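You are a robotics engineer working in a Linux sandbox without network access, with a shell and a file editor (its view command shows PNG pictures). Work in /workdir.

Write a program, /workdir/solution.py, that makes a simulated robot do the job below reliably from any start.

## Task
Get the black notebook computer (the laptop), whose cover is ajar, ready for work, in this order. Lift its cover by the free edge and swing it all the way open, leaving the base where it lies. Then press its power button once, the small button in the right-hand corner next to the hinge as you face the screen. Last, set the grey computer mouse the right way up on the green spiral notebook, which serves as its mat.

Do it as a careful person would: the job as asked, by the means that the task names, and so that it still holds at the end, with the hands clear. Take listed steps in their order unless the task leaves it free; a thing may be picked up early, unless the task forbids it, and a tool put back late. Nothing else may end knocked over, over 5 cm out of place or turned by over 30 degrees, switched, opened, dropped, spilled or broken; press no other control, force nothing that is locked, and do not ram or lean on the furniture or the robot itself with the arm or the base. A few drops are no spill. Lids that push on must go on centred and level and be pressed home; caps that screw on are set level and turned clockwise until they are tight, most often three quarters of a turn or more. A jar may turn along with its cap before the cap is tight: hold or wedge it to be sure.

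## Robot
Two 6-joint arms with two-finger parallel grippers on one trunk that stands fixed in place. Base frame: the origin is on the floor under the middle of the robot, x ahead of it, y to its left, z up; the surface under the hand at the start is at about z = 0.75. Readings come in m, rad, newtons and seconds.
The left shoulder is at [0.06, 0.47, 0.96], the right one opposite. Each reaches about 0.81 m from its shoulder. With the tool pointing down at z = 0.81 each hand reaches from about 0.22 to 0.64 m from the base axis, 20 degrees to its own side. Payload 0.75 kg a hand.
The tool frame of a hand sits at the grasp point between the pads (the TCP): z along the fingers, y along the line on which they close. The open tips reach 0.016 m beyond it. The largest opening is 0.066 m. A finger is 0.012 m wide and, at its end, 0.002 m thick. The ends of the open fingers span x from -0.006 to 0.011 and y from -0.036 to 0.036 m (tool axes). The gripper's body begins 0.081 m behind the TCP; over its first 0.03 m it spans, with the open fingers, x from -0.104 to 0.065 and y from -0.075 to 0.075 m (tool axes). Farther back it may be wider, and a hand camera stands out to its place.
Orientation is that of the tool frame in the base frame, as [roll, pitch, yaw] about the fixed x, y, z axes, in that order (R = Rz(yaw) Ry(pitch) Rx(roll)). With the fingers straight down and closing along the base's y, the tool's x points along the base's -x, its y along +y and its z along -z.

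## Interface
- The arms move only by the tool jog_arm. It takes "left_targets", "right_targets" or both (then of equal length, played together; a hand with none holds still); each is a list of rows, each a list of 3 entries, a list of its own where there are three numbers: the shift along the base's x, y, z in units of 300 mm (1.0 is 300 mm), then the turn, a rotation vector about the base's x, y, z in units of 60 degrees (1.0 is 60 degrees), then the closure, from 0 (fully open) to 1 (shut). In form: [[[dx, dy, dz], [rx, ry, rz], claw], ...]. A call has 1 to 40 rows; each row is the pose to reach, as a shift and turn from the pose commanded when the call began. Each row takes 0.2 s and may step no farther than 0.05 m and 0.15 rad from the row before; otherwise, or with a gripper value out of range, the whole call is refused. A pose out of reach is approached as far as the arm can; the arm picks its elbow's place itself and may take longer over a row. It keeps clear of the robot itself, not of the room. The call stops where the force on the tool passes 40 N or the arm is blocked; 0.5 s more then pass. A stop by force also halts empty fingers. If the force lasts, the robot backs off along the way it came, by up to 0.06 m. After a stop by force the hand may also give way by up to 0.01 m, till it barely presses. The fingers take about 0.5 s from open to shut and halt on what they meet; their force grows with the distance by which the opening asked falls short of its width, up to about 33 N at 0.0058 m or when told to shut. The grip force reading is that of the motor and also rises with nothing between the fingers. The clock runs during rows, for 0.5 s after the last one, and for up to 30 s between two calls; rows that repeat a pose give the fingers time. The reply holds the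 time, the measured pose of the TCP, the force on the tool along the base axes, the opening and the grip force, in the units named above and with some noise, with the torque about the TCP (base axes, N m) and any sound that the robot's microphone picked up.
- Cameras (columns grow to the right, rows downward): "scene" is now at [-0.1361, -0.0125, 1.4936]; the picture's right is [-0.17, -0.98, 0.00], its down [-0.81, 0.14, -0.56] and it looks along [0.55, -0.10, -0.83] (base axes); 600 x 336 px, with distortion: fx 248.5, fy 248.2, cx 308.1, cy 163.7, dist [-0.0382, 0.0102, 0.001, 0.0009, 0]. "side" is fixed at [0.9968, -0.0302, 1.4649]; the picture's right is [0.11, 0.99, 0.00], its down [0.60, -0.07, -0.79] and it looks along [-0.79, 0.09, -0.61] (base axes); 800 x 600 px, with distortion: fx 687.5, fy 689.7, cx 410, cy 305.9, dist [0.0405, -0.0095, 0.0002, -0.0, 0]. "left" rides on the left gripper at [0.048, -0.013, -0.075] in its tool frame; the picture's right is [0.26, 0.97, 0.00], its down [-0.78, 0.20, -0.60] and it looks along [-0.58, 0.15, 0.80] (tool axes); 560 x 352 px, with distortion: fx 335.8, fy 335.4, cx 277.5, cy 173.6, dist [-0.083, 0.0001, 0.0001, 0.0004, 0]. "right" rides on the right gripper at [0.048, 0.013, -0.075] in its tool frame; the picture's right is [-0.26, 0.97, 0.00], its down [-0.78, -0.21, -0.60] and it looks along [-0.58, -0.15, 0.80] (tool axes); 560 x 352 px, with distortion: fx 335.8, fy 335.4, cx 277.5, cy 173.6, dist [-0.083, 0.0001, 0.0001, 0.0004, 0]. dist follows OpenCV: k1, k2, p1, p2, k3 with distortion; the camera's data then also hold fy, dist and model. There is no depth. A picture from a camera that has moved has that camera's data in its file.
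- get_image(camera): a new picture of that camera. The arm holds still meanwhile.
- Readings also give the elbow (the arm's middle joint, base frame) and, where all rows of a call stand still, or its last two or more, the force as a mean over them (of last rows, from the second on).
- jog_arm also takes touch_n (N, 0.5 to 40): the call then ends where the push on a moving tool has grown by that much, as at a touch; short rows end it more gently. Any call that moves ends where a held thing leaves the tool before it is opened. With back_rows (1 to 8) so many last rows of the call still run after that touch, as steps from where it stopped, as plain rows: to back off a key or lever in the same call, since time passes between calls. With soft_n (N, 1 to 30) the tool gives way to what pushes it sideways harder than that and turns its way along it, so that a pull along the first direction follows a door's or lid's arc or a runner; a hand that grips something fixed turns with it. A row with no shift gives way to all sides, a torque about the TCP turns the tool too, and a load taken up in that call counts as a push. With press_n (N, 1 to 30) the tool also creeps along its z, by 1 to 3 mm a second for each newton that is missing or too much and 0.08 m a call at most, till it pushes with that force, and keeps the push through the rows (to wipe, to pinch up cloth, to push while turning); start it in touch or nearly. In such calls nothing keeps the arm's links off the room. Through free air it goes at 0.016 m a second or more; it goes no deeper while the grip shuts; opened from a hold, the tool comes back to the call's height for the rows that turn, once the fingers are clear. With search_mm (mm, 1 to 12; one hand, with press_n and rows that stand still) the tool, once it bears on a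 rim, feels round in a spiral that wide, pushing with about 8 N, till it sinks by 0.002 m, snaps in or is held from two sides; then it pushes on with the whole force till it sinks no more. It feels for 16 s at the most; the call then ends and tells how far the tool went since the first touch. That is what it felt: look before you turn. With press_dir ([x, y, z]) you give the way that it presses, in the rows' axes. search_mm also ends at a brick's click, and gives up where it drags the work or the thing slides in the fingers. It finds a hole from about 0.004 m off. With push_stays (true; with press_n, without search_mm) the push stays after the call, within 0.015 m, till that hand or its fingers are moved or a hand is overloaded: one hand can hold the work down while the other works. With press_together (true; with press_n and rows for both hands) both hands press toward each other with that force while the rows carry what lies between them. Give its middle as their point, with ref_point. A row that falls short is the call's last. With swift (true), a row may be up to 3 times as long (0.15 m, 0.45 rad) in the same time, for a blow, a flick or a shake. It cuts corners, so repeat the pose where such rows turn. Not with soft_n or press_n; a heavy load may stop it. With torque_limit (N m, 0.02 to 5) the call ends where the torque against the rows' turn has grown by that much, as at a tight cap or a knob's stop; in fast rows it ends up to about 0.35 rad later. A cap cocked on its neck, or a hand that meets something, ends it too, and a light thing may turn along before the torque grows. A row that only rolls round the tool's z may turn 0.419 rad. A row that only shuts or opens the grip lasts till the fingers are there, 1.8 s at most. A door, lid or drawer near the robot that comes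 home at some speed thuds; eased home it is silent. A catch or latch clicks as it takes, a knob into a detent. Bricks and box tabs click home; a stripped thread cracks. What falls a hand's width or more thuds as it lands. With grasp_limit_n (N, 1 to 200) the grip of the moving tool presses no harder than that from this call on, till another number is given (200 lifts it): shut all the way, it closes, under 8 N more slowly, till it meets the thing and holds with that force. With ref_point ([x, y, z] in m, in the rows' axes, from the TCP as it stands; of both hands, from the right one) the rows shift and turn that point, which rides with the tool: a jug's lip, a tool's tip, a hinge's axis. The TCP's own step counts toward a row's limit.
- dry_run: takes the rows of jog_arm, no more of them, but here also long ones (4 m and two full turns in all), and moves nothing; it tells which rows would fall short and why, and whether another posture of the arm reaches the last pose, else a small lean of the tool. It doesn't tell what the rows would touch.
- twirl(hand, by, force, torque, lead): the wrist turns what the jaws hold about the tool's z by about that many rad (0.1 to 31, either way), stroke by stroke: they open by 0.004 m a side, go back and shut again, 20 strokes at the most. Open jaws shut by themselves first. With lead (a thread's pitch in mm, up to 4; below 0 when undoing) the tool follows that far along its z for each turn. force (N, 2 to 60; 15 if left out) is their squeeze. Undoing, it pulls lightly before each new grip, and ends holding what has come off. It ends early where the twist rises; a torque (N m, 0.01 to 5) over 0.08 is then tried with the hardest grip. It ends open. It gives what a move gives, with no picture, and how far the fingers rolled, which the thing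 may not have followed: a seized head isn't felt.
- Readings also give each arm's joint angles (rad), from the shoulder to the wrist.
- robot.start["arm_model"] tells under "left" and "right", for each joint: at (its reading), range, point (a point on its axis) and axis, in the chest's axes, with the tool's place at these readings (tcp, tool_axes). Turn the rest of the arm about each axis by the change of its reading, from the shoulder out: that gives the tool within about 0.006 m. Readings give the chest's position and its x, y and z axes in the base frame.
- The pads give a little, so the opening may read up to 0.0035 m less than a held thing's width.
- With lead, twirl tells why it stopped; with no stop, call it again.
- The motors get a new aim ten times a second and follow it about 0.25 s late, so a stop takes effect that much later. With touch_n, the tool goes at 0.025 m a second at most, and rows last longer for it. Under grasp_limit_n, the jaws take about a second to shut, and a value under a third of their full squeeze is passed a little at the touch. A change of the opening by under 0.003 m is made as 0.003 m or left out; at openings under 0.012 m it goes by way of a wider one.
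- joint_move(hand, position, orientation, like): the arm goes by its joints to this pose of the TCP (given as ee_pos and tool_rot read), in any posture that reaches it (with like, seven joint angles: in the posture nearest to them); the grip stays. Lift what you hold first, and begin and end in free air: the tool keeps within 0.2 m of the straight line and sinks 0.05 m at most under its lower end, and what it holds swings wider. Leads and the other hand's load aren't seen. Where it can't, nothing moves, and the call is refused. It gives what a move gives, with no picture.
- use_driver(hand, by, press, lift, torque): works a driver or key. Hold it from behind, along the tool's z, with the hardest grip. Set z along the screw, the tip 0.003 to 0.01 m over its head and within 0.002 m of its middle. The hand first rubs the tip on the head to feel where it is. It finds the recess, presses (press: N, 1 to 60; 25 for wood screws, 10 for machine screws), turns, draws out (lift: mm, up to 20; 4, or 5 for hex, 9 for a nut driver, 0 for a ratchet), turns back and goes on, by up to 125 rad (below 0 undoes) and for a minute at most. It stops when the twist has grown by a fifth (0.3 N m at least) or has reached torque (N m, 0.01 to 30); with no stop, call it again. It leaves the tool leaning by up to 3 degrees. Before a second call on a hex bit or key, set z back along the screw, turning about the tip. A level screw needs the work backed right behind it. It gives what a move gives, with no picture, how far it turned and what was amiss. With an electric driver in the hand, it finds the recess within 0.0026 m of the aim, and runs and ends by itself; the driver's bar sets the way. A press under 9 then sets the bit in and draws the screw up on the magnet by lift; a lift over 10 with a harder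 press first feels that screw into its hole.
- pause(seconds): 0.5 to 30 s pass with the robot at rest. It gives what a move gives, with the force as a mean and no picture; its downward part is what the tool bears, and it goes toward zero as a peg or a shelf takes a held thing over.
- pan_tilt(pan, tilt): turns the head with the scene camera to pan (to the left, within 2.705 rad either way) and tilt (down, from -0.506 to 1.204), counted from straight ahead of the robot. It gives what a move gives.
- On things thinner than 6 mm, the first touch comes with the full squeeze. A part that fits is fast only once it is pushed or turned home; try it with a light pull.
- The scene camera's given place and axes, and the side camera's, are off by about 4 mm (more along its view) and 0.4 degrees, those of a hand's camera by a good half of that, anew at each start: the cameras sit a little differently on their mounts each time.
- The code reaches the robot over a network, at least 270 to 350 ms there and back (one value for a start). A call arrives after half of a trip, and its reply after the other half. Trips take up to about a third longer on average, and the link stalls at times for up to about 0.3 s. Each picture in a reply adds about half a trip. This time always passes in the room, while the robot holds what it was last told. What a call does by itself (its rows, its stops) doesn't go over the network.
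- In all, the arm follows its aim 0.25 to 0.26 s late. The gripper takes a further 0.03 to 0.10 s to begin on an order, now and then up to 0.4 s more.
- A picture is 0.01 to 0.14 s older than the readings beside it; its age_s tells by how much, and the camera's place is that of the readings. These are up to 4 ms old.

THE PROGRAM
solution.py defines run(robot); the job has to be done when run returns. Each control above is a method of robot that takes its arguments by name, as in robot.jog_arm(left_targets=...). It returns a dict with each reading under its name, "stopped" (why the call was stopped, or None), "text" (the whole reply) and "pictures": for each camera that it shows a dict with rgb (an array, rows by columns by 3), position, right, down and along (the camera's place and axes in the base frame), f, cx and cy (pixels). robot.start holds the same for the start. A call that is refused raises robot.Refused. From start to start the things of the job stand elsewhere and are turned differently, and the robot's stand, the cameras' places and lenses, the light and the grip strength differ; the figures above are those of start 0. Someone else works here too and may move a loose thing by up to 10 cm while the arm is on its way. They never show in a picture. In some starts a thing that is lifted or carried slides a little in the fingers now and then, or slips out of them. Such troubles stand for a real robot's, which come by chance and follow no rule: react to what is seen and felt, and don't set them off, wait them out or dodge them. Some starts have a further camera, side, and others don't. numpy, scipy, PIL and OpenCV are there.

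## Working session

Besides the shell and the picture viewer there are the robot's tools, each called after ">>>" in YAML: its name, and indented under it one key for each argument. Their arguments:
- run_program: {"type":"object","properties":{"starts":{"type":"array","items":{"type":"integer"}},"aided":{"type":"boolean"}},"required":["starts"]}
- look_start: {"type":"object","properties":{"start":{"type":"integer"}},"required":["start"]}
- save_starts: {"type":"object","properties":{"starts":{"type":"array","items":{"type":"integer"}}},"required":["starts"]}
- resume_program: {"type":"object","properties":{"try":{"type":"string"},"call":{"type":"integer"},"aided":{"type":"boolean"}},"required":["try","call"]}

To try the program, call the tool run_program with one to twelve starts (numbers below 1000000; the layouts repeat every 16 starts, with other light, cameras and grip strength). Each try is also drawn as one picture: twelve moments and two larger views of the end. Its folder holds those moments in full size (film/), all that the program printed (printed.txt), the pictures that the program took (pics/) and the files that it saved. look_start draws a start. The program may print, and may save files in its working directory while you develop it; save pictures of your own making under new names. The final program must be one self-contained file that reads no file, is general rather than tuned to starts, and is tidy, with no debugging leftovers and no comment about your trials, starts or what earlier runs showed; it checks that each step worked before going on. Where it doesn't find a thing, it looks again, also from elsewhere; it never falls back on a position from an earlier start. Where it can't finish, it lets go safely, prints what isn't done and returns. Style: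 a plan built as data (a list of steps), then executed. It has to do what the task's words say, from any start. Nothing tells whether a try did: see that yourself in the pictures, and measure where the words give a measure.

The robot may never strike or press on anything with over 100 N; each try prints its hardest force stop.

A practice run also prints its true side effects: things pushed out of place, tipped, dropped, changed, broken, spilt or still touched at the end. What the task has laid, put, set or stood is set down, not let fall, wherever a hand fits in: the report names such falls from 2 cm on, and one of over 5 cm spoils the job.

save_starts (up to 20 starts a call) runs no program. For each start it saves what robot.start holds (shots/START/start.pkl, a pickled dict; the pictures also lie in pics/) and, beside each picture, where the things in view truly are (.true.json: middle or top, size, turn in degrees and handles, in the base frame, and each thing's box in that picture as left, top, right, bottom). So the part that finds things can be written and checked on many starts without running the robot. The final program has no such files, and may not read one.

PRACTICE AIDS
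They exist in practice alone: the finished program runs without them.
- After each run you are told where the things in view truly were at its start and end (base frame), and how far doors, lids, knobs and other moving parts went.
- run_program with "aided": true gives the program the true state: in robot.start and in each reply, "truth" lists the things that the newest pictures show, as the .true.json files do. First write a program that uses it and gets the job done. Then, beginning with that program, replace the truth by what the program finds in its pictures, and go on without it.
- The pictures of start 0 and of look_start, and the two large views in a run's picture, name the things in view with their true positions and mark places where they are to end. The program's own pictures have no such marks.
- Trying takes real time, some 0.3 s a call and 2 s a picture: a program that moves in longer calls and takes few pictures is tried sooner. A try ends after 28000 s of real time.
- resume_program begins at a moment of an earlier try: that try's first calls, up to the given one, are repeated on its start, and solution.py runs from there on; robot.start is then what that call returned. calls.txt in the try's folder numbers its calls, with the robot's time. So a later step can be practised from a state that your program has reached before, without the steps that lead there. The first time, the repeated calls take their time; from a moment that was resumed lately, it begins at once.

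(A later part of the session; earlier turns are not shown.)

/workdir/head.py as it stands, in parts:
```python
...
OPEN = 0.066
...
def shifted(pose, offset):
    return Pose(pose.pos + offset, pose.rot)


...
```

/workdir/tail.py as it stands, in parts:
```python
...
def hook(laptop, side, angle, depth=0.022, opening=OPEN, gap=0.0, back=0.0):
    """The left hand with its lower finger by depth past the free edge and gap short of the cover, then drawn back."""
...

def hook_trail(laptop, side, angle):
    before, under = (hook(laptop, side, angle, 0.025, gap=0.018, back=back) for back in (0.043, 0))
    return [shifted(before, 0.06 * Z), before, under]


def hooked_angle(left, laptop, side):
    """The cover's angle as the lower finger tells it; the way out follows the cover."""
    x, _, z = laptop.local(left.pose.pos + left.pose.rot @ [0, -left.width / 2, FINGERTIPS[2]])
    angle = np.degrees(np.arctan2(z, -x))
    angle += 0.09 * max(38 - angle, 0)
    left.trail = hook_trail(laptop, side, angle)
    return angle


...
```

```bash
cd /workdir && cat head.py; cat mk.sh; cat e17.py; cat t20.py
```

```text
"""Open the laptop, press its power button once and set the mouse on the green notebook."""
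import itertools
from collections import namedtuple
from contextlib import suppress
from copy import copy

import cv2
import numpy as np
from scipy.ndimage import map_coordinates
from scipy.optimize import least_squares, minimize
from scipy.spatial.transform import Rotation

# Lengths are in metres, forces in newtons and angles in degrees; joint postures are in radians.
X, Y, Z = np.eye(3)
TABLE = 0.75

# The robot.
OPEN = 0.066
FINGERTIPS = np.array([0.0035, 0.0, 0.0165])  # between the fingers' ends, in tool axes
STIFFNESS = 2500.0  # of a folded arm
FRICTION = 7.0  # the upward force that a freely sinking hand reads
WRIST_RANGE = 170.0
HOOK_POSTURE = [1.4, 0.7, 0, 1.4, -1.1, 0.8, 0.4]
SIDE_HOLD_POSTURE = [0, 0.5, 0, 2.4, 1.2, 1.1, -2.6]
TOP_HOLD_POSTURE = [0.5, 0.5, 0, 2.0, 0.4, 0.4, -2.4]
BUTTON_POSTURE = [0.6, 0.4, 0, 1.8, -0.3, 0.7, -2.3]
HEAD_POSTURES = [(0.7, 1.2), (-0.9, 1.2), (-0.1, 0.65), (0.0, 0.95)]  # the head stays in the last
HEAD_OFFSET = 0.005 * Z  # of the head's camera, whichever way it looks
MOUNT_SPREAD = np.r_[0.004, 0.004, 0.01, np.radians([0.4, 0.4, 0.4])]  # how far that camera may sit askew
OWN_PLATE = np.array([(0.186, y / 10, 0.833) for y in range(-4, 5)] + [(0, 0.4, 0.833), (0, -0.4, 0.833)])

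# The things. The laptop's frame has its origin in the middle of the hinge; x points away from the user.
HINGE_HEIGHT = 0.022
BASE_FRONT = -0.2405
HALF_WIDTH = 0.1775
COVER_LENGTH = 0.243
HALF_OPEN = 49.0
FULLY_OPEN = 105.0
BUTTON_CORNER = np.array([-0.023, -0.157, -0.004])
NOTEBOOK_SIZE = np.array([0.21, 0.155, 0.013])
CARRY_HEIGHT = 0.031


class Trouble(Exception):
    """A step has not worked."""
def note(*a): pass  #DEV


# ---------------------------------------------------------------- geometry

Pose = namedtuple("Pose", "pos rot")


def shifted(pose, offset):
    return Pose(pose.pos + offset, pose.rot)


def turn(axis, degrees):
    return Rotation.from_euler(axis, degrees, degrees=True).as_matrix()


def pointing(down, heading, roll=0.0):
    """Tool axes with the fingers dipped by down along heading; at no roll the camera is underneath."""
    return turn("z", heading) @ turn("y", 90 + down) @ turn("z", roll)


def unit(vectors):
    return vectors / (np.linalg.norm(vectors, axis=-1, keepdims=True) + 1e-12)


def folded(degrees, period=180):
    return (degrees + period / 2) % period - period / 2


def grid(*axes):
    return np.array(list(itertools.product(*axes)), float)


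def climb(score, start, steps):
    """The local maximum of score near start, and its value."""
    steps = np.asarray(steps, float)
    simplex = np.vstack([np.zeros(len(steps)), np.eye(len(steps))])
    best = minimize(lambda v: -score(start + v * steps), simplex[0], method="Nelder-Mead",
                    options=dict(initial_simplex=simplex, xatol=0.02, fatol=np.inf))
    return start + best.x * steps, -best.fun


def best_of(scored, count):
    return sorted(scored, key=lambda entry: -entry[1])[:count]


class Place:
    """Where a thing lies and how it is turned about the vertical."""

    def __init__(self, origin, yaw):
        self.origin, self.yaw, self.axes = np.array(origin, float), yaw, turn("z", yaw)

    def at(self, local):
        return self.origin + np.asarray(local, float) @ self.axes.T

    def local(self, points):
        return (points - self.origin) @ self.axes

    def distance(self, other):
        return np.linalg.norm(self.origin - other.origin)


class Laptop(Place):
    BASE = grid((BASE_FRONT, 0.001), (-HALF_WIDTH, HALF_WIDTH), (-HINGE_HEIGHT, -0.001))
    COVER = grid((-0.238, 0.001), (-HALF_WIDTH, HALF_WIDTH), (-0.002, 0.005))

    def __init__(self, x, y, yaw, angle):
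        super().__init__([x, y, TABLE + HINGE_HEIGHT], yaw)
        self.angle = angle

    def solids(self):
        return [self.at(self.BASE), self.at(self.COVER @ turn("y", self.angle).T)]


class Notebook(Place):
    BLOCK = grid((-0.5, 0.5), (-0.5, 0.5), (-0.5, 0)) * NOTEBOOK_SIZE

    def __init__(self, x, y, yaw):
        super().__init__([x, y, TABLE + NOTEBOOK_SIZE[2]], yaw)

    def solids(self):
        return [self.at(self.BLOCK)]

    def margin(self, points):
        """How far the outermost of the points lies inside the notebook's outline."""
        return (NOTEBOOK_SIZE / 2 - np.abs(self.local(points)))[..., :2].min()


def mouse_shell(along, around):
    """Points on the mouse: along runs from -1 (rear) to 1 (nose), around is the angle from its ridge."""
    width = (1 - np.abs(along) ** 4.2) ** 0.54 * np.polyval([4.1, 9.4, 2.4, -6.2, 30.2], along)
    height = (1 - np.abs(along) ** 2.15) ** 0.555 * (27.1 - 5.4 * along)
    side, up = np.sin(around), np.cos(around)
    radius = (np.abs(side) ** 2.8 + np.abs(up) ** 2.8) ** (-1 / 2.8)
    shell = 56 * along, width * radius * side, 10.3 + np.where(up > 0, height, np.minimum(height, 10.3)) * radius * up
    return np.stack(np.broadcast_arrays(*shell), -1) / 1000


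SHELL = mouse_shell(np.sin(np.linspace(-1.55, 1.55, 40))[:, None], np.linspace(-2.6, 2.6, 50))
SHELL_NORMALS = unit(np.cross(*np.gradient(SHELL, axis=(0, 1))))
CROSS_SEAM = mouse_shell(0.099, np.linspace(-1, 1, 31))
MIDDLE_SEAM = mouse_shell(np.r_[0.12:0.32:8j, 0.73:0.89:5j], 0.0)
WHEEL_SLOT = mouse_shell(np.linspace(0.34, 0.7, 8), 0.0)
SLOT_NORMALS = np.repeat([Y, -Y, -X, X], [8, 8, 3, 3], axis=0)
SLOT_EDGES = np.vstack([WHEEL_SLOT + 0.0046 * Y, WHEEL_SLOT - 0.0046 * Y,
                        *(WHEEL_SLOT[end] + np.outer([-0.003, 0, 0.003], Y) for end in (0, -1))])
PLAIN_SHELL = mouse_shell(*np.vstack([grid(np.r_[-0.7:-0.05:6j], np.r_[-0.6:0.6:5j]),
                                      grid(np.r_[0.2:0.7:6j], (-0.6, 0.6))]).T)


# ---------------------------------------------------------------- seeing

class View:
    """One picture with its camera's model."""

    def __init__(self, picture):
        self.rgb = np.asarray(picture["rgb"], np.float32)
        self.position = np.array(picture["position"], float)
        u, _, v = np.linalg.svd(np.array([picture[k] for k in ("right", "down", "along")], float).T)
        self.axes = u @ v
        self.focal = np.array([picture["f"], picture.get("fy", picture["f"])])
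        self.centre = np.array([picture["cx"], picture["cy"]])
        self.distortion = picture.get("dist", [0.0] * 5)

    def remounted(self, error):
        """The same picture from a camera that is shifted and turned, in its own axes, by error."""
        view = copy(self)
        view.position = self.position + self.axes @ error[:3]
        view.axes = self.axes @ Rotation.from_rotvec(error[3:]).as_matrix()
        return view

    def project(self, points):
        q = (points - self.position) @ self.axes
        x, y = (np.clip(q[..., k] / np.maximum(q[..., 2], 1e-3), -1.5, 1.5) for k in (0, 1))
        k1, k2, p1, p2, k3 = self.distortion
        r = x * x + y * y
        gain = 1 + r * (k1 + r * (k2 + r * k3)) + 2 * p1 * y + 2 * p2 * x
        return np.stack([x * gain + p2 * r, y * gain + p1 * r], -1) * self.focal + self.centre

    def shows(self, uv):
        return ((uv > 1) & (uv < np.array(self.rgb.shape[1::-1]) - 2)).all(-1)

    def from_above(self, centre, reach, cell):
        """The level plane round centre as a square map, and the place of each of its cells."""
        offsets = np.arange(reach, -reach, -cell)
        places = np.dstack(np.meshgrid(offsets, offsets, [0.0], indexing="ij")) + centre
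        return cv2.remap(self.rgb, self.project(places).astype(np.float32), None, cv2.INTER_LINEAR), places

    def log_grey(self, sigma):
        return blur(np.log(self.rgb.mean(2) + 15), sigma)

    def white(self):
        """The colour of the bare table."""
        colours = self.rgb[::4, ::4].reshape(-1, 3)
        return np.median(colours[colours.sum(1) >= np.percentile(colours.sum(1), 80)], axis=0)

    def coverage(self, weights, zoom):
        """A function that sums the weights over all that some convex solids cover in the picture."""
        weights = cv2.resize(weights, None, fx=zoom, fy=zoom) / zoom ** 2

        def total(solids):
            hulls = [cv2.convexHull(np.int32(((self.project(s) + 0.5) * zoom - 0.5) * 16)) for s in solids]
            corners = np.clip(np.vstack(hulls)[:, 0] // 16, 0, np.array(weights.shape[::-1]) - 1)
            low, high = corners.min(0), corners.max(0) + 2
            patch = weights[low[1]:high[1], low[0]:high[0]]
            mask = np.zeros(patch.shape, np.uint8)
            for hull in hulls:
                cv2.fillConvexPoly(mask, np.int32(hull - 16 * low), 1, shift=4)
            return cv2.mean(patch, mask)[0] * cv2.countNonZero(mask)

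        return total


def blur(image, sigma):
    return cv2.GaussianBlur(np.float32(image), (0, 0), sigma)


def sample(image, uv):
    return map_coordinates(image, [uv[..., 1], uv[..., 0]], order=1, mode="nearest")


def ramp(values, low, high):
    return np.clip((values - low) / (high - low), 0, 1)


def saturate(values, half):
    return values / (np.abs(values) + half)


def find_laptop(view, last=None):
    """Fit base and cover to the black outline on the white table; the last sighting settles a close call."""
    red, _, blue = np.moveaxis(view.rgb / view.white(), 2, 0)
    light = ramp(red, 0.18, 0.75) * ramp(blue - red, 0.4, 0.2)  # the lit screen counts as dark

    def fit(sigma, zoom):
        weights = cv2.Laplacian(blur(light, sigma), cv2.CV_32F) * sigma - 0.04 * np.float32(light)
        total = view.coverage(cv2.fillPoly(weights, [np.int32(view.project(OWN_PLATE))], 0), zoom)
        return lambda v: total(Laptop(*v).solids()) * (1 - 0.08 * ramp(distance(v), 0, 0.03))

    def distance(v):
        return np.linalg.norm(v[:2] - last.origin[:2]) if last else 0.0

    rough, fine = fit(2.5, 1), fit(0.9, 6)
    found = []
    for angle in (20, 50, 75, 100):
        start = max(grid(np.arange(0.38, 0.67, 0.02), np.arange(-0.3, 0.21, 0.02), [0], [angle]), key=rough)
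        start = climb(rough, start, [0.01, 0.01, 4, 8])[0]
        found.append(climb(fine, start, [0.003, 0.003, 1, 2]))
    # Seen edge on, a steeper cover looks much like a farther hinge.
    trials = best_of(found, 1)[0][0] + grid(np.arange(-0.06, 0.03, 0.005), [0], [0], np.arange(-6, 12, 0.5))
    best, score = climb(fine, max(trials, key=fine), [0.002, 0.002, 0.7, 1.5])
    note('laptop', best * [1000, 1000, 1, 1], round(score / view.focal[0], 3))  #DEV
    return Laptop(*best) if score > 0.15 * view.focal[0] else None


def mount_error(sightings):
    """How the head's camera sits, from pairs of a view and where it puts one point; misfits are left out."""
    def misfit(v, pairs):
        point = pairs[0][1] + [v[6], v[7], 0]
        gaps = [view.remounted(v[:6] * MOUNT_SPREAD).project(point) - view.project(seen) for view, seen in pairs]
        return np.r_[v[:6], np.ravel(gaps) / 0.25]

    for count in range(len(sightings), 0, -1):
        fits = [least_squares(misfit, np.zeros(8), args=[pairs]) for pairs in itertools.combinations(sightings, count)]
        best = min(fits, key=lambda fit: fit.cost)
        if best.cost < 15:
            note('mount', count, best.x[:6], round(best.cost, 1))  #DEV
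            return best.x[:6] * MOUNT_SPREAD
    return None


def screen_is_lit(view, laptop):
    screen = laptop.at(grid(np.r_[-0.19:-0.05:8j], np.r_[-0.12:0.12:12j], [0]) @ turn("y", laptop.angle).T)
    colours = view.rgb / view.white()
    note('blue', round(float(np.median(sample(colours[..., 2] - colours[..., 0], view.project(screen)))), 2))  #DEV
    return np.median(sample(colours[..., 2] - colours[..., 0], view.project(screen))) > 0.15


def find_notebook(view):
    """Fit the notebook to the largest green patch; dark parts of the picture may hide some of it."""
    def greenness(rgb):
        rgb = blur(rgb, 0.7) / view.white()
        return ramp((rgb[..., 1] - rgb[..., [0, 2]].max(-1)) / (rgb[..., 1] + 0.15), 0.1, 0.25)

    top, places = view.from_above([0.45, 0.0, TABLE], 0.65, 0.005)
    green = greenness(top) * (places[..., 0] < 0.75)
    patch = blur(green, 10)
    if patch.max() < 0.25:
        return None
    middle = places[np.unravel_index(patch.argmax(), patch.shape)]
    weights = greenness(view.rgb) - 0.5 * ramp(view.rgb[..., 2] / view.white()[2], 0.45, 0.7)
    total = view.coverage(np.float32(weights), 2)

    def fit(v):
        return total(Notebook(*v).solids())

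    found = [climb(fit, np.array([middle[0], middle[1], yaw]), [0.015, 0.015, 8]) for yaw in (-45, 0, 45, 90)]
    note('notebook', best_of(found, 1)[0][0] * [1000, 1000, 1], round(best_of(found, 1)[0][1]))  #DEV
    return Notebook(*best_of(found, 1)[0][0])


def dark_spots(view, centre, reach):
    """Places near centre that look like a mouse's wheel: dark, on an even grey."""
    cell = 0.002
    top, places = view.from_above([centre[0], centre[1], TABLE + 0.036], reach, cell)
    level = blur(np.log(top.min(2) + 15), 1.8)
    ring = [np.roll(level, np.int32(np.round(7 * turn("z", a)[0, :2])), (0, 1)) for a in range(0, 360, 30)]
    low, high = np.sort(ring, axis=0)[[4, 10]]
    in_reach = view.shows(view.project(places)) & (places[..., 0] < 0.68)
    depth = (low - level - (high - low)) * in_reach * (low > np.log(0.25 * view.white().min() + 15))
    peaks = (depth > 0.04) & (depth == cv2.dilate(depth, np.ones((9, 9))))
    return places[peaks][np.argsort(-depth[peaks])[:16]]


def mouse_likeness(view, pixels_per_mm, sigma):
    """A function that rates poses (x, y, z, yaw) by outline, wheel slot, seams and even grey."""
    close_up = ramp(pixels_per_mm, 0.4, 1.0)
    image = view.log_grey(sigma)
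    shade = -np.log((blur(view.rgb, sigma) / view.white()).min(2) + 0.05)

    def likeness(pose, shifts=np.zeros(3)):
        mouse = Place(pose[:3], pose[3])

        def pixels(points):
            return view.project(mouse.at(points) + shifts[..., None, :])

        def across(points, normals, span):
            uv = pixels(points)
            step = unit(view.project(mouse.at(points + 1e-4 * normals)) - view.project(mouse.at(points))) * span * sigma
            return sample(image, np.array([uv - step, uv, uv + step])) * view.shows(uv)

        def seam(points, normal):
            before, on, after = across(points, normal, 2.5)
            return saturate((before + after) / 2 - on, 0.1 / sigma).mean(-1)

        grazing = 0.1 - np.abs((unit(mouse.local(view.position) - SHELL) * SHELL_NORMALS).sum(-1))
        inner, _, outer = across(SHELL[grazing > 0], SHELL_NORMALS[grazing > 0], 1.5)
        outline = np.average(saturate(np.abs(outer - inner), 0.1), -1, grazing[grazing > 0])
        inner, _, outer = across(SLOT_EDGES, SLOT_NORMALS, 1.5)
        slot = saturate(outer - inner, 0.3).mean(-1)
        seams = (seam(CROSS_SEAM, X) + 0.5 * seam(MIDDLE_SEAM, Y)) * close_up
        body = sample(shade, pixels(PLAIN_SHELL))
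        flaws = 2 * body.std(-1) + np.interp(body.mean(-1), [0.1, 0.25, 0.8, 1.4], [0.5 - 0.5 * close_up, 0, 0, 1.5])
        afloat = (pose[2] - TABLE - 0.006) / 0.04 / min(pixels_per_mm, 1)
        globals()['TERMS'] = np.round([outline, slot, seams, flaws, body.mean()], 2) if globals().get('DBG') else 0  #DEV
        return 2 * outline + 1.5 * slot + seams - flaws - afloat ** 2

    return likeness


def find_mouse(view, centre, reach, least=1.2):
    """The grey mouse within reach of centre; its x axis points at its nose."""
    pixels_per_mm = view.focal[0] / np.linalg.norm(view.position - centre) / 1000
    rough = mouse_likeness(view, pixels_per_mm, 0.4 + 1.1 * pixels_per_mm)
    fine = mouse_likeness(view, pixels_per_mm, 0.5 + 0.3 * pixels_per_mm)
    starts = []
    for spot, yaw in itertools.product(dark_spots(view, centre, reach), range(0, 360, 10)):
        shifts = Place(np.zeros(3), yaw).at(grid(np.r_[-8:8:9j], (-2, 0, 2), [0]) / 1000 - WHEEL_SLOT.mean(0))
        pose = np.r_[spot + shifts[0], yaw]
        scores = rough(pose, shifts - shifts[0])
        starts.append((np.r_[spot + shifts[scores.argmax()], yaw], scores.max()))
    found = [climb(rough, start, [0.002, 0.002, 0.004, 4]) for start, _ in best_of(starts, 10)]
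    found = [climb(fine, start, [0.001, 0.001, 0.002, 1.5]) for start, _ in best_of(found, 4)]
    for pose, score in best_of(found, 1):
        globals().update(FOUND=found, FINE=fine, SCORE=score)  #DEV
        note('mouse', pose * [1000, 1000, 1000, 1], round(score, 2))  #DEV
        if score > least:
            return Place(pose[:3], pose[3])
    return None


def find_button(view, guess, reach):
    """The place of the power symbol within reach of guess."""
    cell = 0.0004
    top, places = view.from_above(guess, reach + 25 * cell, cell)
    chequer = np.indices(top.shape[:2], np.float32).sum(0) % 2  # a wholly blank patch would match anything
    grey = blur(top.mean(2), 0.7) + chequer
    found = []
    for scale in (0.88, 1.0, 1.14):
        down, right = np.mgrid[-25:26, -25:26] * cell * 1000 / scale
        radius = np.hypot(down, right)
        symbol = (np.abs(radius - 1.95) < 0.45) | ((np.abs(right) < 0.45) & (np.abs(down - 1.6) < 1.5))
        match = cv2.matchTemplate(grey, blur(0.25 * (radius < 4.5) + symbol, 1.2), cv2.TM_CCOEFF_NORMED)
        row, column = np.unravel_index(match.argmax(), match.shape)
        found.append((places[row + 25, column + 25], match.max()))
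    place, score = best_of(found, 1)[0]
    note('button', place * 1000, round(float(score), 2))  #DEV
    return place if score > 0.7 else None


def find_fingertips(view, hand):
    """Where a hand's camera sees the point between the ends of its open fingers, in tool axes."""
    edges = []
    for side in (-OPEN / 2, OPEN / 2):
        a, b = np.array([0.005, side, 0]), np.array([-0.005, side, 0])
        edges += [(a, b), (a, a + [0.0058, 0, -0.02]), (b, b + [-0.002, 0, -0.011])]
    model = np.array([a + (b - a) * np.linspace(0.1, 0.9, 12)[:, None] for a, b in edges])
    image = view.log_grey(1.3)

    def score(tips):
        uv = view.project((model + tips[..., None, None, :]) @ hand.rot.T + hand.pos)
        across = 1.5 * unit(uv[..., -1:, ::-1] - uv[..., :1, ::-1]) * [1, -1]
        step = sample(image, uv + across) - sample(image, uv - across)
        return np.sqrt(np.abs(step.reshape(*step.shape[:-1], 3, 4).mean(-1))).mean((-1, -2))

    trials = FINGERTIPS + grid(np.r_[-5.6:5.6:17j], np.r_[-5.6:5.6:17j], range(-7, 8)) / 1000
    return climb(score, trials[score(trials).argmax()], [0.0004] * 3)[0]
#!/bin/bash
# mk.sh dev|final
if [ "$1" = final ]; then cat head.py tail.py | grep -v '#DEV' > solution.py; else cat head.py tail.py devwrap.py $2 > solution.py; fi
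python3 -m py_compile solution.py && wc -l solution.py
def real_run(robot):
    rig = Rig(robot)
    for step in PLAN[:2]: carry_out(rig, step._replace(attempts=2))
from head import *
import pickle,glob,sys,re
np.set_printoptions(precision=0,suppress=True,linewidth=200)
seen=set();rows=[]
for f in sorted(sum([glob.glob(f'runs/{r}*/log.pkl') for r in sys.argv[1:]],[]))[::-1]:
    st=f[5:-8].split('start')[1]
    if st in seen: continue
    seen.add(st)
    L=pickle.load(open(f,'rb')); ids=[int(l.split()[0]) for l in open(f[:-7]+'out.txt') if ' l lift_cove' in l]
    def clear(i):
        r=L[i][1]; lid=[o for o in r['truth'] if o['name']=='laptop lid'][0]
        t=Laptop(lid['pivot'][0],lid['pivot'][1],-np.degrees(lid['axis'][0]),lid['now'])
        R=Rotation.from_euler('xyz',r['left_tool_rot']).as_matrix(); tip=r['left_ee_pos']+R@[0,-r['left_grip_width']/2,0.0165]
        e=t.at(turn('y',t.angle)@[-0.24,t.local(tip)[1],-0.002]); return (e-tip)@R[:,1]*1000
    rows.append(f'{st}: before {clear(ids[0]-2):.0f} under {clear(ids[0]-1):.0f} contact {np.array([clear(i) for i in ids[0:3]])}')
for a in range(0,len(rows),3): print(' | '.join(rows[a:a+3]))
```

```bash
cd /workdir && cat devwrap.py; cat sm.py; ls runs | tail -20; python3 t20.py 032; cut -c1-200 runs/032_start1001/out.txt | head -70
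```

```text
import pickle, builtins, sys
np.set_printoptions(precision=1, suppress=True, linewidth=250)
OUT = open('out.txt', 'w'); LOG = []; TRUE = {}; FIRST = {}
def fmt(a):
    return ' '.join(('[' + ' '.join(f'{v:.1f}'.replace('.0', '') for v in x) + ']') if isinstance(x, np.ndarray) else str(x) for x in a)
def note(*a):
    extra = ()
    if a[0] == 'laptop' and 'laptop lid' in TRUE:
        l = TRUE['laptop lid']; extra = ('ERR', a[1] - [l['pivot'][0] * 1000, l['pivot'][1] * 1000, -np.degrees(l['axis'][0]), l['now']])
    if a[0] == 'mouse' and 'computer mouse' in TRUE:
        m = TRUE['computer mouse']; e = a[1] - [*(np.array(m['centre']) * 1000 - [0, 0, 19]), m['yaw'] + 90]; e[3] = (e[3] + 180) % 360 - 180; extra = ('ERR', e)
    if a[0] == 'notebook' and 'notebook' in TRUE:
        m = TRUE['notebook']; e = a[1] - [*(np.array(m['centre'][:2]) * 1000), m['yaw']]; e[2] = e[2] % 180 - 90; extra = ('ERR', e)
    builtins.print(f'   #{len(LOG) - 1}', fmt(a + extra), file=OUT, flush=True)
def print(*a):
    builtins.print(*a); note('PRINT', *a)
def moved(arm, goal, r):
    f = sys._getframe(2); who = f.f_code.co_name[:9]; st = ()
    if 'laptop lid' in TRUE:
        l, l0 = TRUE['laptop lid'], FIRST['laptop lid']; m, m0 = TRUE['computer mouse'], FIRST['computer mouse']
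        st = ('| lid', l['now'], (np.array(l['pivot']) - l0['pivot']) * 1000, round(-np.degrees(l['axis'][0]), 1))
        if arm.name == 'left' and arm.rig.button_clicks: st = ('| m', np.array(m['centre']) * 1000, m['yaw'], m['tilt'])
        elif arm.name == 'left' and not arm.rig.right.resting: st += ('R', np.round(arm.rig.right.pose.pos * 1000), np.round(arm.rig.right.force))
    odd = [l[:150] for l in r['text'].split('\n') if l and not l.startswith(('left_', 'right_', 'left joints', 'right joints', 'chest', 'head', 't:'))]
    builtins.print(fmt((len(LOG) - 1, arm.name[0], who, np.round(arm.pose.pos * 1000), 'e', np.round((arm.pose.pos - goal.pos) * 1000), round(np.degrees(Rotation.from_matrix(arm.pose.rot @ goal.rot.T).magnitude())),
        'lag', np.round((arm.aim - arm.pose.pos) * 1000), 'F', np.round(arm.force), 'w', round(arm.width * 1000)) + st + tuple(odd)), file=OUT, flush=True)
def keep(name, args, r):
    LOG.append((name, r))
    for o in r.get('truth') or []:
        TRUE[o['name']] = o; FIRST.setdefault(o['name'], o)
    return r
class Spy:
    def __init__(s, r): s.r = r; s.start = keep('start', {}, r.start); s.Refused = r.Refused
    def __getattr__(s, n): return lambda **k: keep(n, k, getattr(s.r, n)(**k))
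real_run = run
def run(robot):
    try: real_run(Spy(robot))
    finally: pickle.dump(LOG, open('log.pkl', 'wb'))
import sys,re,glob,itertools
# compact summary of runs
for d in sorted(glob.glob(f'runs/{sys.argv[1]}_*'),key=lambda s:int(s.split('start')[1])):
    L=open(d+'/out.txt').read().split('\n'); print('##',d[5:],end='')
    lid=lambda l:re.search(r'lid (\S+ \[.*?\] \S+)',l).group(1).replace(' 0]',']') if 'lid ' in l else ''
    F=lambda l:sum(float(v)**2 for v in re.search(r' F \[(.*?)\]',l).group(1).split())**.5
    for who in ('l lift_cove','l swing_cov'):
        A=[l for l in L if who in l]
        if A: print('',who[2:6],len(A),lid(A[-1]),'F',round(max(map(F,A))),end=';')
    A=[l for l in L if 'lid ' in l]
    M=[l for l in L if ' F [' in l]; k=max(M,key=F)
    print(' end',lid(A[-1]) if A else '','Fmax',round(F(k)),k[:12])
    g=lambda key,pat:[m.group(1) for l in L if key in l for m in [re.search(pat,l)] if m]
    tilt=[re.search(r'\| m \[.*?\] \S+ (\d+)',l).group(1) for l in L if '| m [' in l]
    zs=[int(re.search(r'\| m \[\S+ \S+ (\d+)',l).group(1)) for l in L if '| m [' in l]
    print('  lap',min(g(' laptop [',r'\] (\S+)'),default=''),'btn',min(g(' button [',r'\] (\S+)'),default=''),'blue',*g(' blue ',r'blue (\S+)')[-1:],'mouse',*g(' mouse [',r'\] (\S+)'),'lean',*g('lean',r'lean (\d+)')[-1:],'tilt max',max(map(int,tilt),default=''),'end',*tilt[-1:],'zmax',max(zs,default=769)-769)
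    for l in L:
        if 'PRINT' in l and 'All steps' not in l and 'True' not in l: print('  ',re.sub(r'; the commanded.*','',l.strip())[:170])
        elif 'heard' in l: print('  ',l[:16],re.search(r'F \[.*?\]',l).group(0),l[l.index('heard'):][:40])
        elif 'reach,' in l: print('  ',l[:50],l[l.index('reach,')+40:][:90])
029_start125
029_start140
029_start141
030_start140
030_start156
030_start160
030_start161
030_start162
030_start163
030_start164
030_start166
031_start1000
031_start1001
031_start1002
031_start1003
031_start1004
031_start1005
031_start1006
031_start1007
032_start1001
1001: before 5 under -7 contact [-22. -43. -44.]
1 l withdraw [303 469 1076] e [3 -1 -4] 2 lag [-3 1 4] F [12 -1 9] w 66 | lid 20.0 [0 0 0] -0.0 R [274 -96 1114] [-2 -4 -3]
2 r withdraw [303 -470 1076] e [3 1 -4] 1 lag [-3 -1 4] F [11 3 7] w 66 | lid 20.0 [0 0 0] -0.0
   #2 ===== look at the laptop from several sides 0
   #4 laptop [494.8 -81.1 -0.3 19.9] 0.356 ERR [1.8 -1.1 -0.3 -0.1]
   #6 laptop [487.5 -84.1 -0.1 20] 0.28 ERR [-5.5 -4.1 -0.1 0]
   #8 laptop [494.2 -81.4 -0.3 20] 0.297 ERR [1.2 -1.4 -0.3 0]
   #10 laptop [492.5 -82.6 -0.4 20.1] 0.284 ERR [-0.5 -2.6 -0.4 0.1]
   #10 mount 4 [-0.3 0.2 -0.3 -0.2 -0.8 -0.7] 1.0
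   #11 laptop [494.2 -76.8 -0.1 20.4] 0.292 ERR [1.2 3.2 -0.1 0.4]
   #11 ===== lift the cover by its free edge 0
   #12 laptop [494.2 -76.7 -0.1 20.4] 0.293 ERR [1.2 3.3 -0.1 0.4]
13 r enter [312 -333 893] e [-1 0 -0] 1 lag [1 -0 0] F [4 -0 6] w 66 | lid 20.0 [0 0 0] -0.0
14 r enter [313 -334 892] e [0 -0 -1] 1 lag [0 0 1] F [6 -1 3] w 16 | lid 20.0 [0 0 0] -0.0
15 r enter [309 -305 800] e [-4 -1 1] 1 lag [4 1 0] F [-9 -2 8] w 16 | lid 20.0 [0 0 0] -0.0
16 r enter [312 -244 799] e [-1 -1 -2] 0 lag [5 2 2] F [-9 -3 5] w 16 | lid 20.0 [0 0 0] -0.0
17 r bear_down [312 -242 794] e [7 1 1] 1 lag [-2 1 1] F [6 0 4] w 16 | lid 20.0 [0 0 0] -0.0
18 r bear_down [305 -243 789] e [0 1 1] 0 lag [-2 0 0] F [6 -0 3] w 16 | lid 20.0 [0 0 0] -0.0
19 r bear_down [306 -242 787] e [0 2 4] 1 lag [-2 -1 -4] F [4 1 12] w 15 | lid 19.9 [0 0 0] -0.0
20 r bear_down [306 -242 786] e [0 0 6] 1 lag [-3 -2 -10] F [-3 -3 24] w 14 | lid 19.9 [0 0 0] -0.0
21 r bear_down [306 -242 786] e [0 0 2] 0 lag [-3 -2 -11] F [-8 -4 31] w 14 | lid 19.9 [0 0 0] -0.0
   #22 laptop [494.5 -76.9 -0.2 20.5] 0.261 ERR [1.5 3.1 -0.2 0.6]
23 l enter [255 -64 937] e [1 6 -9] 1 lag [-1 -6 9] F [-2 16 2] w 66 | lid 19.8 [0 0 0] -0.0 R [306 -242 786] [-7 -4 30]
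24 l enter [254 -74 896] e [-0 -5 9] 1 lag [-1 -1 -0] F [-1 -2 8] w 66 | lid 19.8 [0 0 0] -0.0 R [306 -242 786] [-7 -4 30]
25 l enter [275 -77 872] e [-13 -7 12] 2 lag [12 7 -12] F [-9 8 17] w 65 | lid 15.4 [0 0 0] -0.0 R [306 -242 786] [-8 -4 30]
26 l lift_cove [303 -63 872] e [-4 7 -31] 5 lag [4 -7 31] F [-1 4 -8] w 66 | lid 15.4 [0 0 0] -0.0 R [306 -242 786] [-9 -5 29]
27 l lift_cove [286 -67 877] e [0 3 -25] 1 lag [-0 -3 25] F [5 -18 -8] w 14 | lid 15.4 [0 0 0] -0.0 R [306 -242 786] [-7 -4 30]
   #27 felt 25.5
28 l lift_cove [313 -63 891] e [-3 7 -32] 1 lag [3 -7 32] F [-2 4 -8] w 66 | lid 15.4 [0 0 0] -0.0 R [306 -242 786] [-8 -4 29]
29 l lift_cove [297 -67 896] e [0 2 -27] 1 lag [-0 -2 27] F [5 -19 -7] w 14 | lid 15.4 [0 0 0] -0.0 R [306 -242 786] [-8 -4 30]
   #29 felt 30.7
30 l lift_cove [323 -63 910] e [-3 6 -32] 1 lag [3 -6 32] F [-2 3 -8] w 66 | lid 15.4 [0 0 0] -0.0 R [306 -242 786] [-9 -4 29]
31 l lift_cove [310 -68 915] e [0 1 -26] 1 lag [-0 -1 26] F [6 -18 -6] w 14 | lid 15.4 [0 0 0] -0.0 R [306 -242 786] [-9 -4 29]
   #31 felt 36.1
32 l lift_cove [336 -65 928] e [-3 4 -33] 1 lag [3 -4 33] F [-2 2 -8] w 65 | lid 15.4 [0 0 0] -0.0 R [306 -242 786] [-8 -3 30]
33 l lift_cove [326 -68 933] e [2 1 -25] 1 lag [-2 -1 25] F [5 -20 -4] w 14 | lid 15.4 [0 0 0] -0.0 R [306 -242 786] [-7 -4 30]
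   #33 felt 42.2
34 l lift_cove [352 -66 948] e [-2 3 -31] 1 lag [2 -3 31] F [-2 4 -7] w 66 | lid 15.4 [0 0 0] -0.0 R [306 -242 786] [-8 -4 29]
35 l lift_cove [344 -67 948] e [2 2 -28] 1 lag [-2 -2 28] F [5 -15 -5] w 14 | lid 15.4 [0 0 0] -0.0 R [306 -242 786] [-8 -4 29]
   #35 felt 48.1
36 l lift_cove [369 -68 971] e [-3 1 -22] 1 lag [3 -1 22] F [-4 11 -5] w 66 | lid 15.4 [0 0 0] -0.0 R [306 -242 786] [-8 -4 29]
37 l lift_cove [363 -68 974] e [-3 1 -19] 0 lag [3 -1 19] F [-6 14 -6] w 14 | lid 15.4 [1 0 0] -0.0 R [306 -242 786] [-9 -3 29]
   #37 felt 55.8
38 l lift_cove [364 -67 971] e [1 1 -13] 1 lag [-1 -1 13] F [4 -11 4] w 66 | lid 15.4 [1 0 0] -0.0 R [306 -242 786] [-8 -3 29]
39 l reach [367 -68 977] e [-4 2 2] 0 lag [3 -3 11] F [-8 20 -3] w 66 | lid 15.4 [1 0 0] -0.0 R [306 -242 786] [-8 -3 29]
40 l reach [345 -71 983] e [3 -2 -24] 2 lag [1 -1 35] F [0 3 -9] w 66 | lid 15.4 [1 0 0] -0.0 R [306 -242 786] [-7 -4 30]
41 l reach [343 -70 1008] e [1 -1 1] 0 lag [-1 0 34] F [0 3 -8] w 66 | lid 15.4 [1 0 0] -0.0 R [306 -242 786] [-8 -5 29]
42 l reach [343 -72 1068] e [1 -3 1] 1 lag [-2 3 33] F [-1 2 -9] w 66 | lid 15.4 [1 0 0] -0.0 R [306 -242 786] [-7 -4 29]
43 l withdraw [304 470 1075] e [4 -1 -5] 1 lag [-4 1 5] F [13 -2 7] w 66 | lid 15.4 [1 0 0] -0.0 R [306 -242 786] [-8 -6 29]
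44 r reach [304 -245 787] e [-9 -1 -14] 2 lag [6 -0 3] F [-7 -3 4] w 15 | lid 15.4 [1 0 0] -0.0
45 r reach [306 -246 788] e [-7 -3 -13] 3 lag [13 3 16] F [-5 -2 -15] w 16 | lid 15.4 [1 0 0] -0.0
46 r reach [314 -245 798] e [1 -2 -3] 1 lag [12 4 19] F [-4 -3 -16] w 16 | lid 15.5 [5 8 0] -0.0
47 r reach [322 -298 808] e [9 5 9] 2 lag [3 -1 10] F [7 1 -12] w 16 | lid 15.5 [5 9 0] -0.0
48 r reach [316 -304 805] e [3 -0 7] 1 lag [0 -0 3] F [6 1 0] w 16 | lid 15.5 [5 9 0] -0.0
49 r reach [310 -333 886] e [-2 1 -6] 1 lag [2 -1 9] F [4 1 -8] w 16 | lid 15.5 [5 9 0] -0.0
50 r withdraw [300 -470 1070] e [0 0 -10] 2 lag [0 -0 10] F [-0 -2 -8] w 16 | lid 15.5 [5 9 0] -0.0
51 r withdraw [300 -470 1071] e [0 -0 1] 0 lag [-0 0 9] F [-1 1 -1] w 66 | lid 15.5 [5 9 0] -0.0
   #52 laptop [500.2 -68 0.2 15.8] 0.289 ERR [2.2 3 0.2 0.3]
   #52 ===== lift the cover by its free edge 1
   #53 laptop [500.2 -67.9 0.2 15.8] 0.298 ERR [2.2 3.1 0.2 0.3]
54 r enter [320 -326 892] e [-1 -0 -0] 1 lag [1 0 0] F [5 -0 5] w 66 | lid 15.5 [5 9 0] -0.0
55 r enter [320 -326 892] e [0 0 -1] 0 lag [0 0 1] F [5 -1 3] w 16 | lid 15.5 [5 9 0] -0.0
56 r enter [316 -297 799] e [-4 -2 1] 1 lag [5 2 1] F [-9 -1 6] w 16 | lid 15.5 [5 9 0] -0.0
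57 r enter [319 -239 798] e [-1 -3 -3] 0 lag [5 5 3] F [-10 -8 7] w 16 | lid 15.5 [6 13 0] -0.6
58 r bear_down [319 -234 794] e [8 2 2] 1 lag [-2 3 2] F [5 -4 4] w 16 | lid 15.5 [6 14 0] -0.6
59 r bear_down [312 -233 789] e [-0 3 1] 0 lag [-2 0 1] F [6 -0 4] w 16 | lid 15.4 [6 14 0] -0.6
60 r bear_down [310 -234 787] e [-2 2 4] 1 lag [0 -2 -3] F [-7 1 16] w 15 | lid 15.4 [6 14 0] -0.6
61 r bear_down [310 -234 786] e [1 -0 5] 1 lag [-0 -1 -8] F [-10 -3 26] w 14 | lid 15.4 [6 14 0] -0.6
   #62 laptop [502 -62.2 -0.6 16] 0.246 ERR [3 3.8 -0.1 0.6]
63 l enter [256 -56 919] e [1 6 -8] 1 lag [-1 -6 8] F [-3 16 2] w 66 | lid 15.4 [6 14 0] -0.6 R [310 -234 786] [-9 -2 25]
64 l enter [256 -68 876] e [1 -5 9] 1 lag [-2 -1 -1] F [1 -3 7] w 65 | lid 15.3 [6 14 0] -0.6 R [310 -234 786] [-9 -2 24]
```

```bash
cd /workdir && python3 - <<'E'
s=open('tail.py').read()
old=s[s.index("def hook_trail"):s.index("def hooked_angle")]
new='''def hook_trail(laptop, side, angle):
    """The way in: down in front of the cover till its edge is midway between the fingers, then forward."""
    before = hook(laptop, side, angle, 0.025, gap=OPEN / 2, back=0.043)
    return [shifted(before, 0.07 * Z), shifted(before, 0.02 * Z), before, hook(laptop, side, angle, 0.025, gap=0.016)]


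'''
s=s.replace(old,new)
open('tail.py','w').write(s)
E
./mk.sh dev e17.py
```

```text
959 solution.py
```

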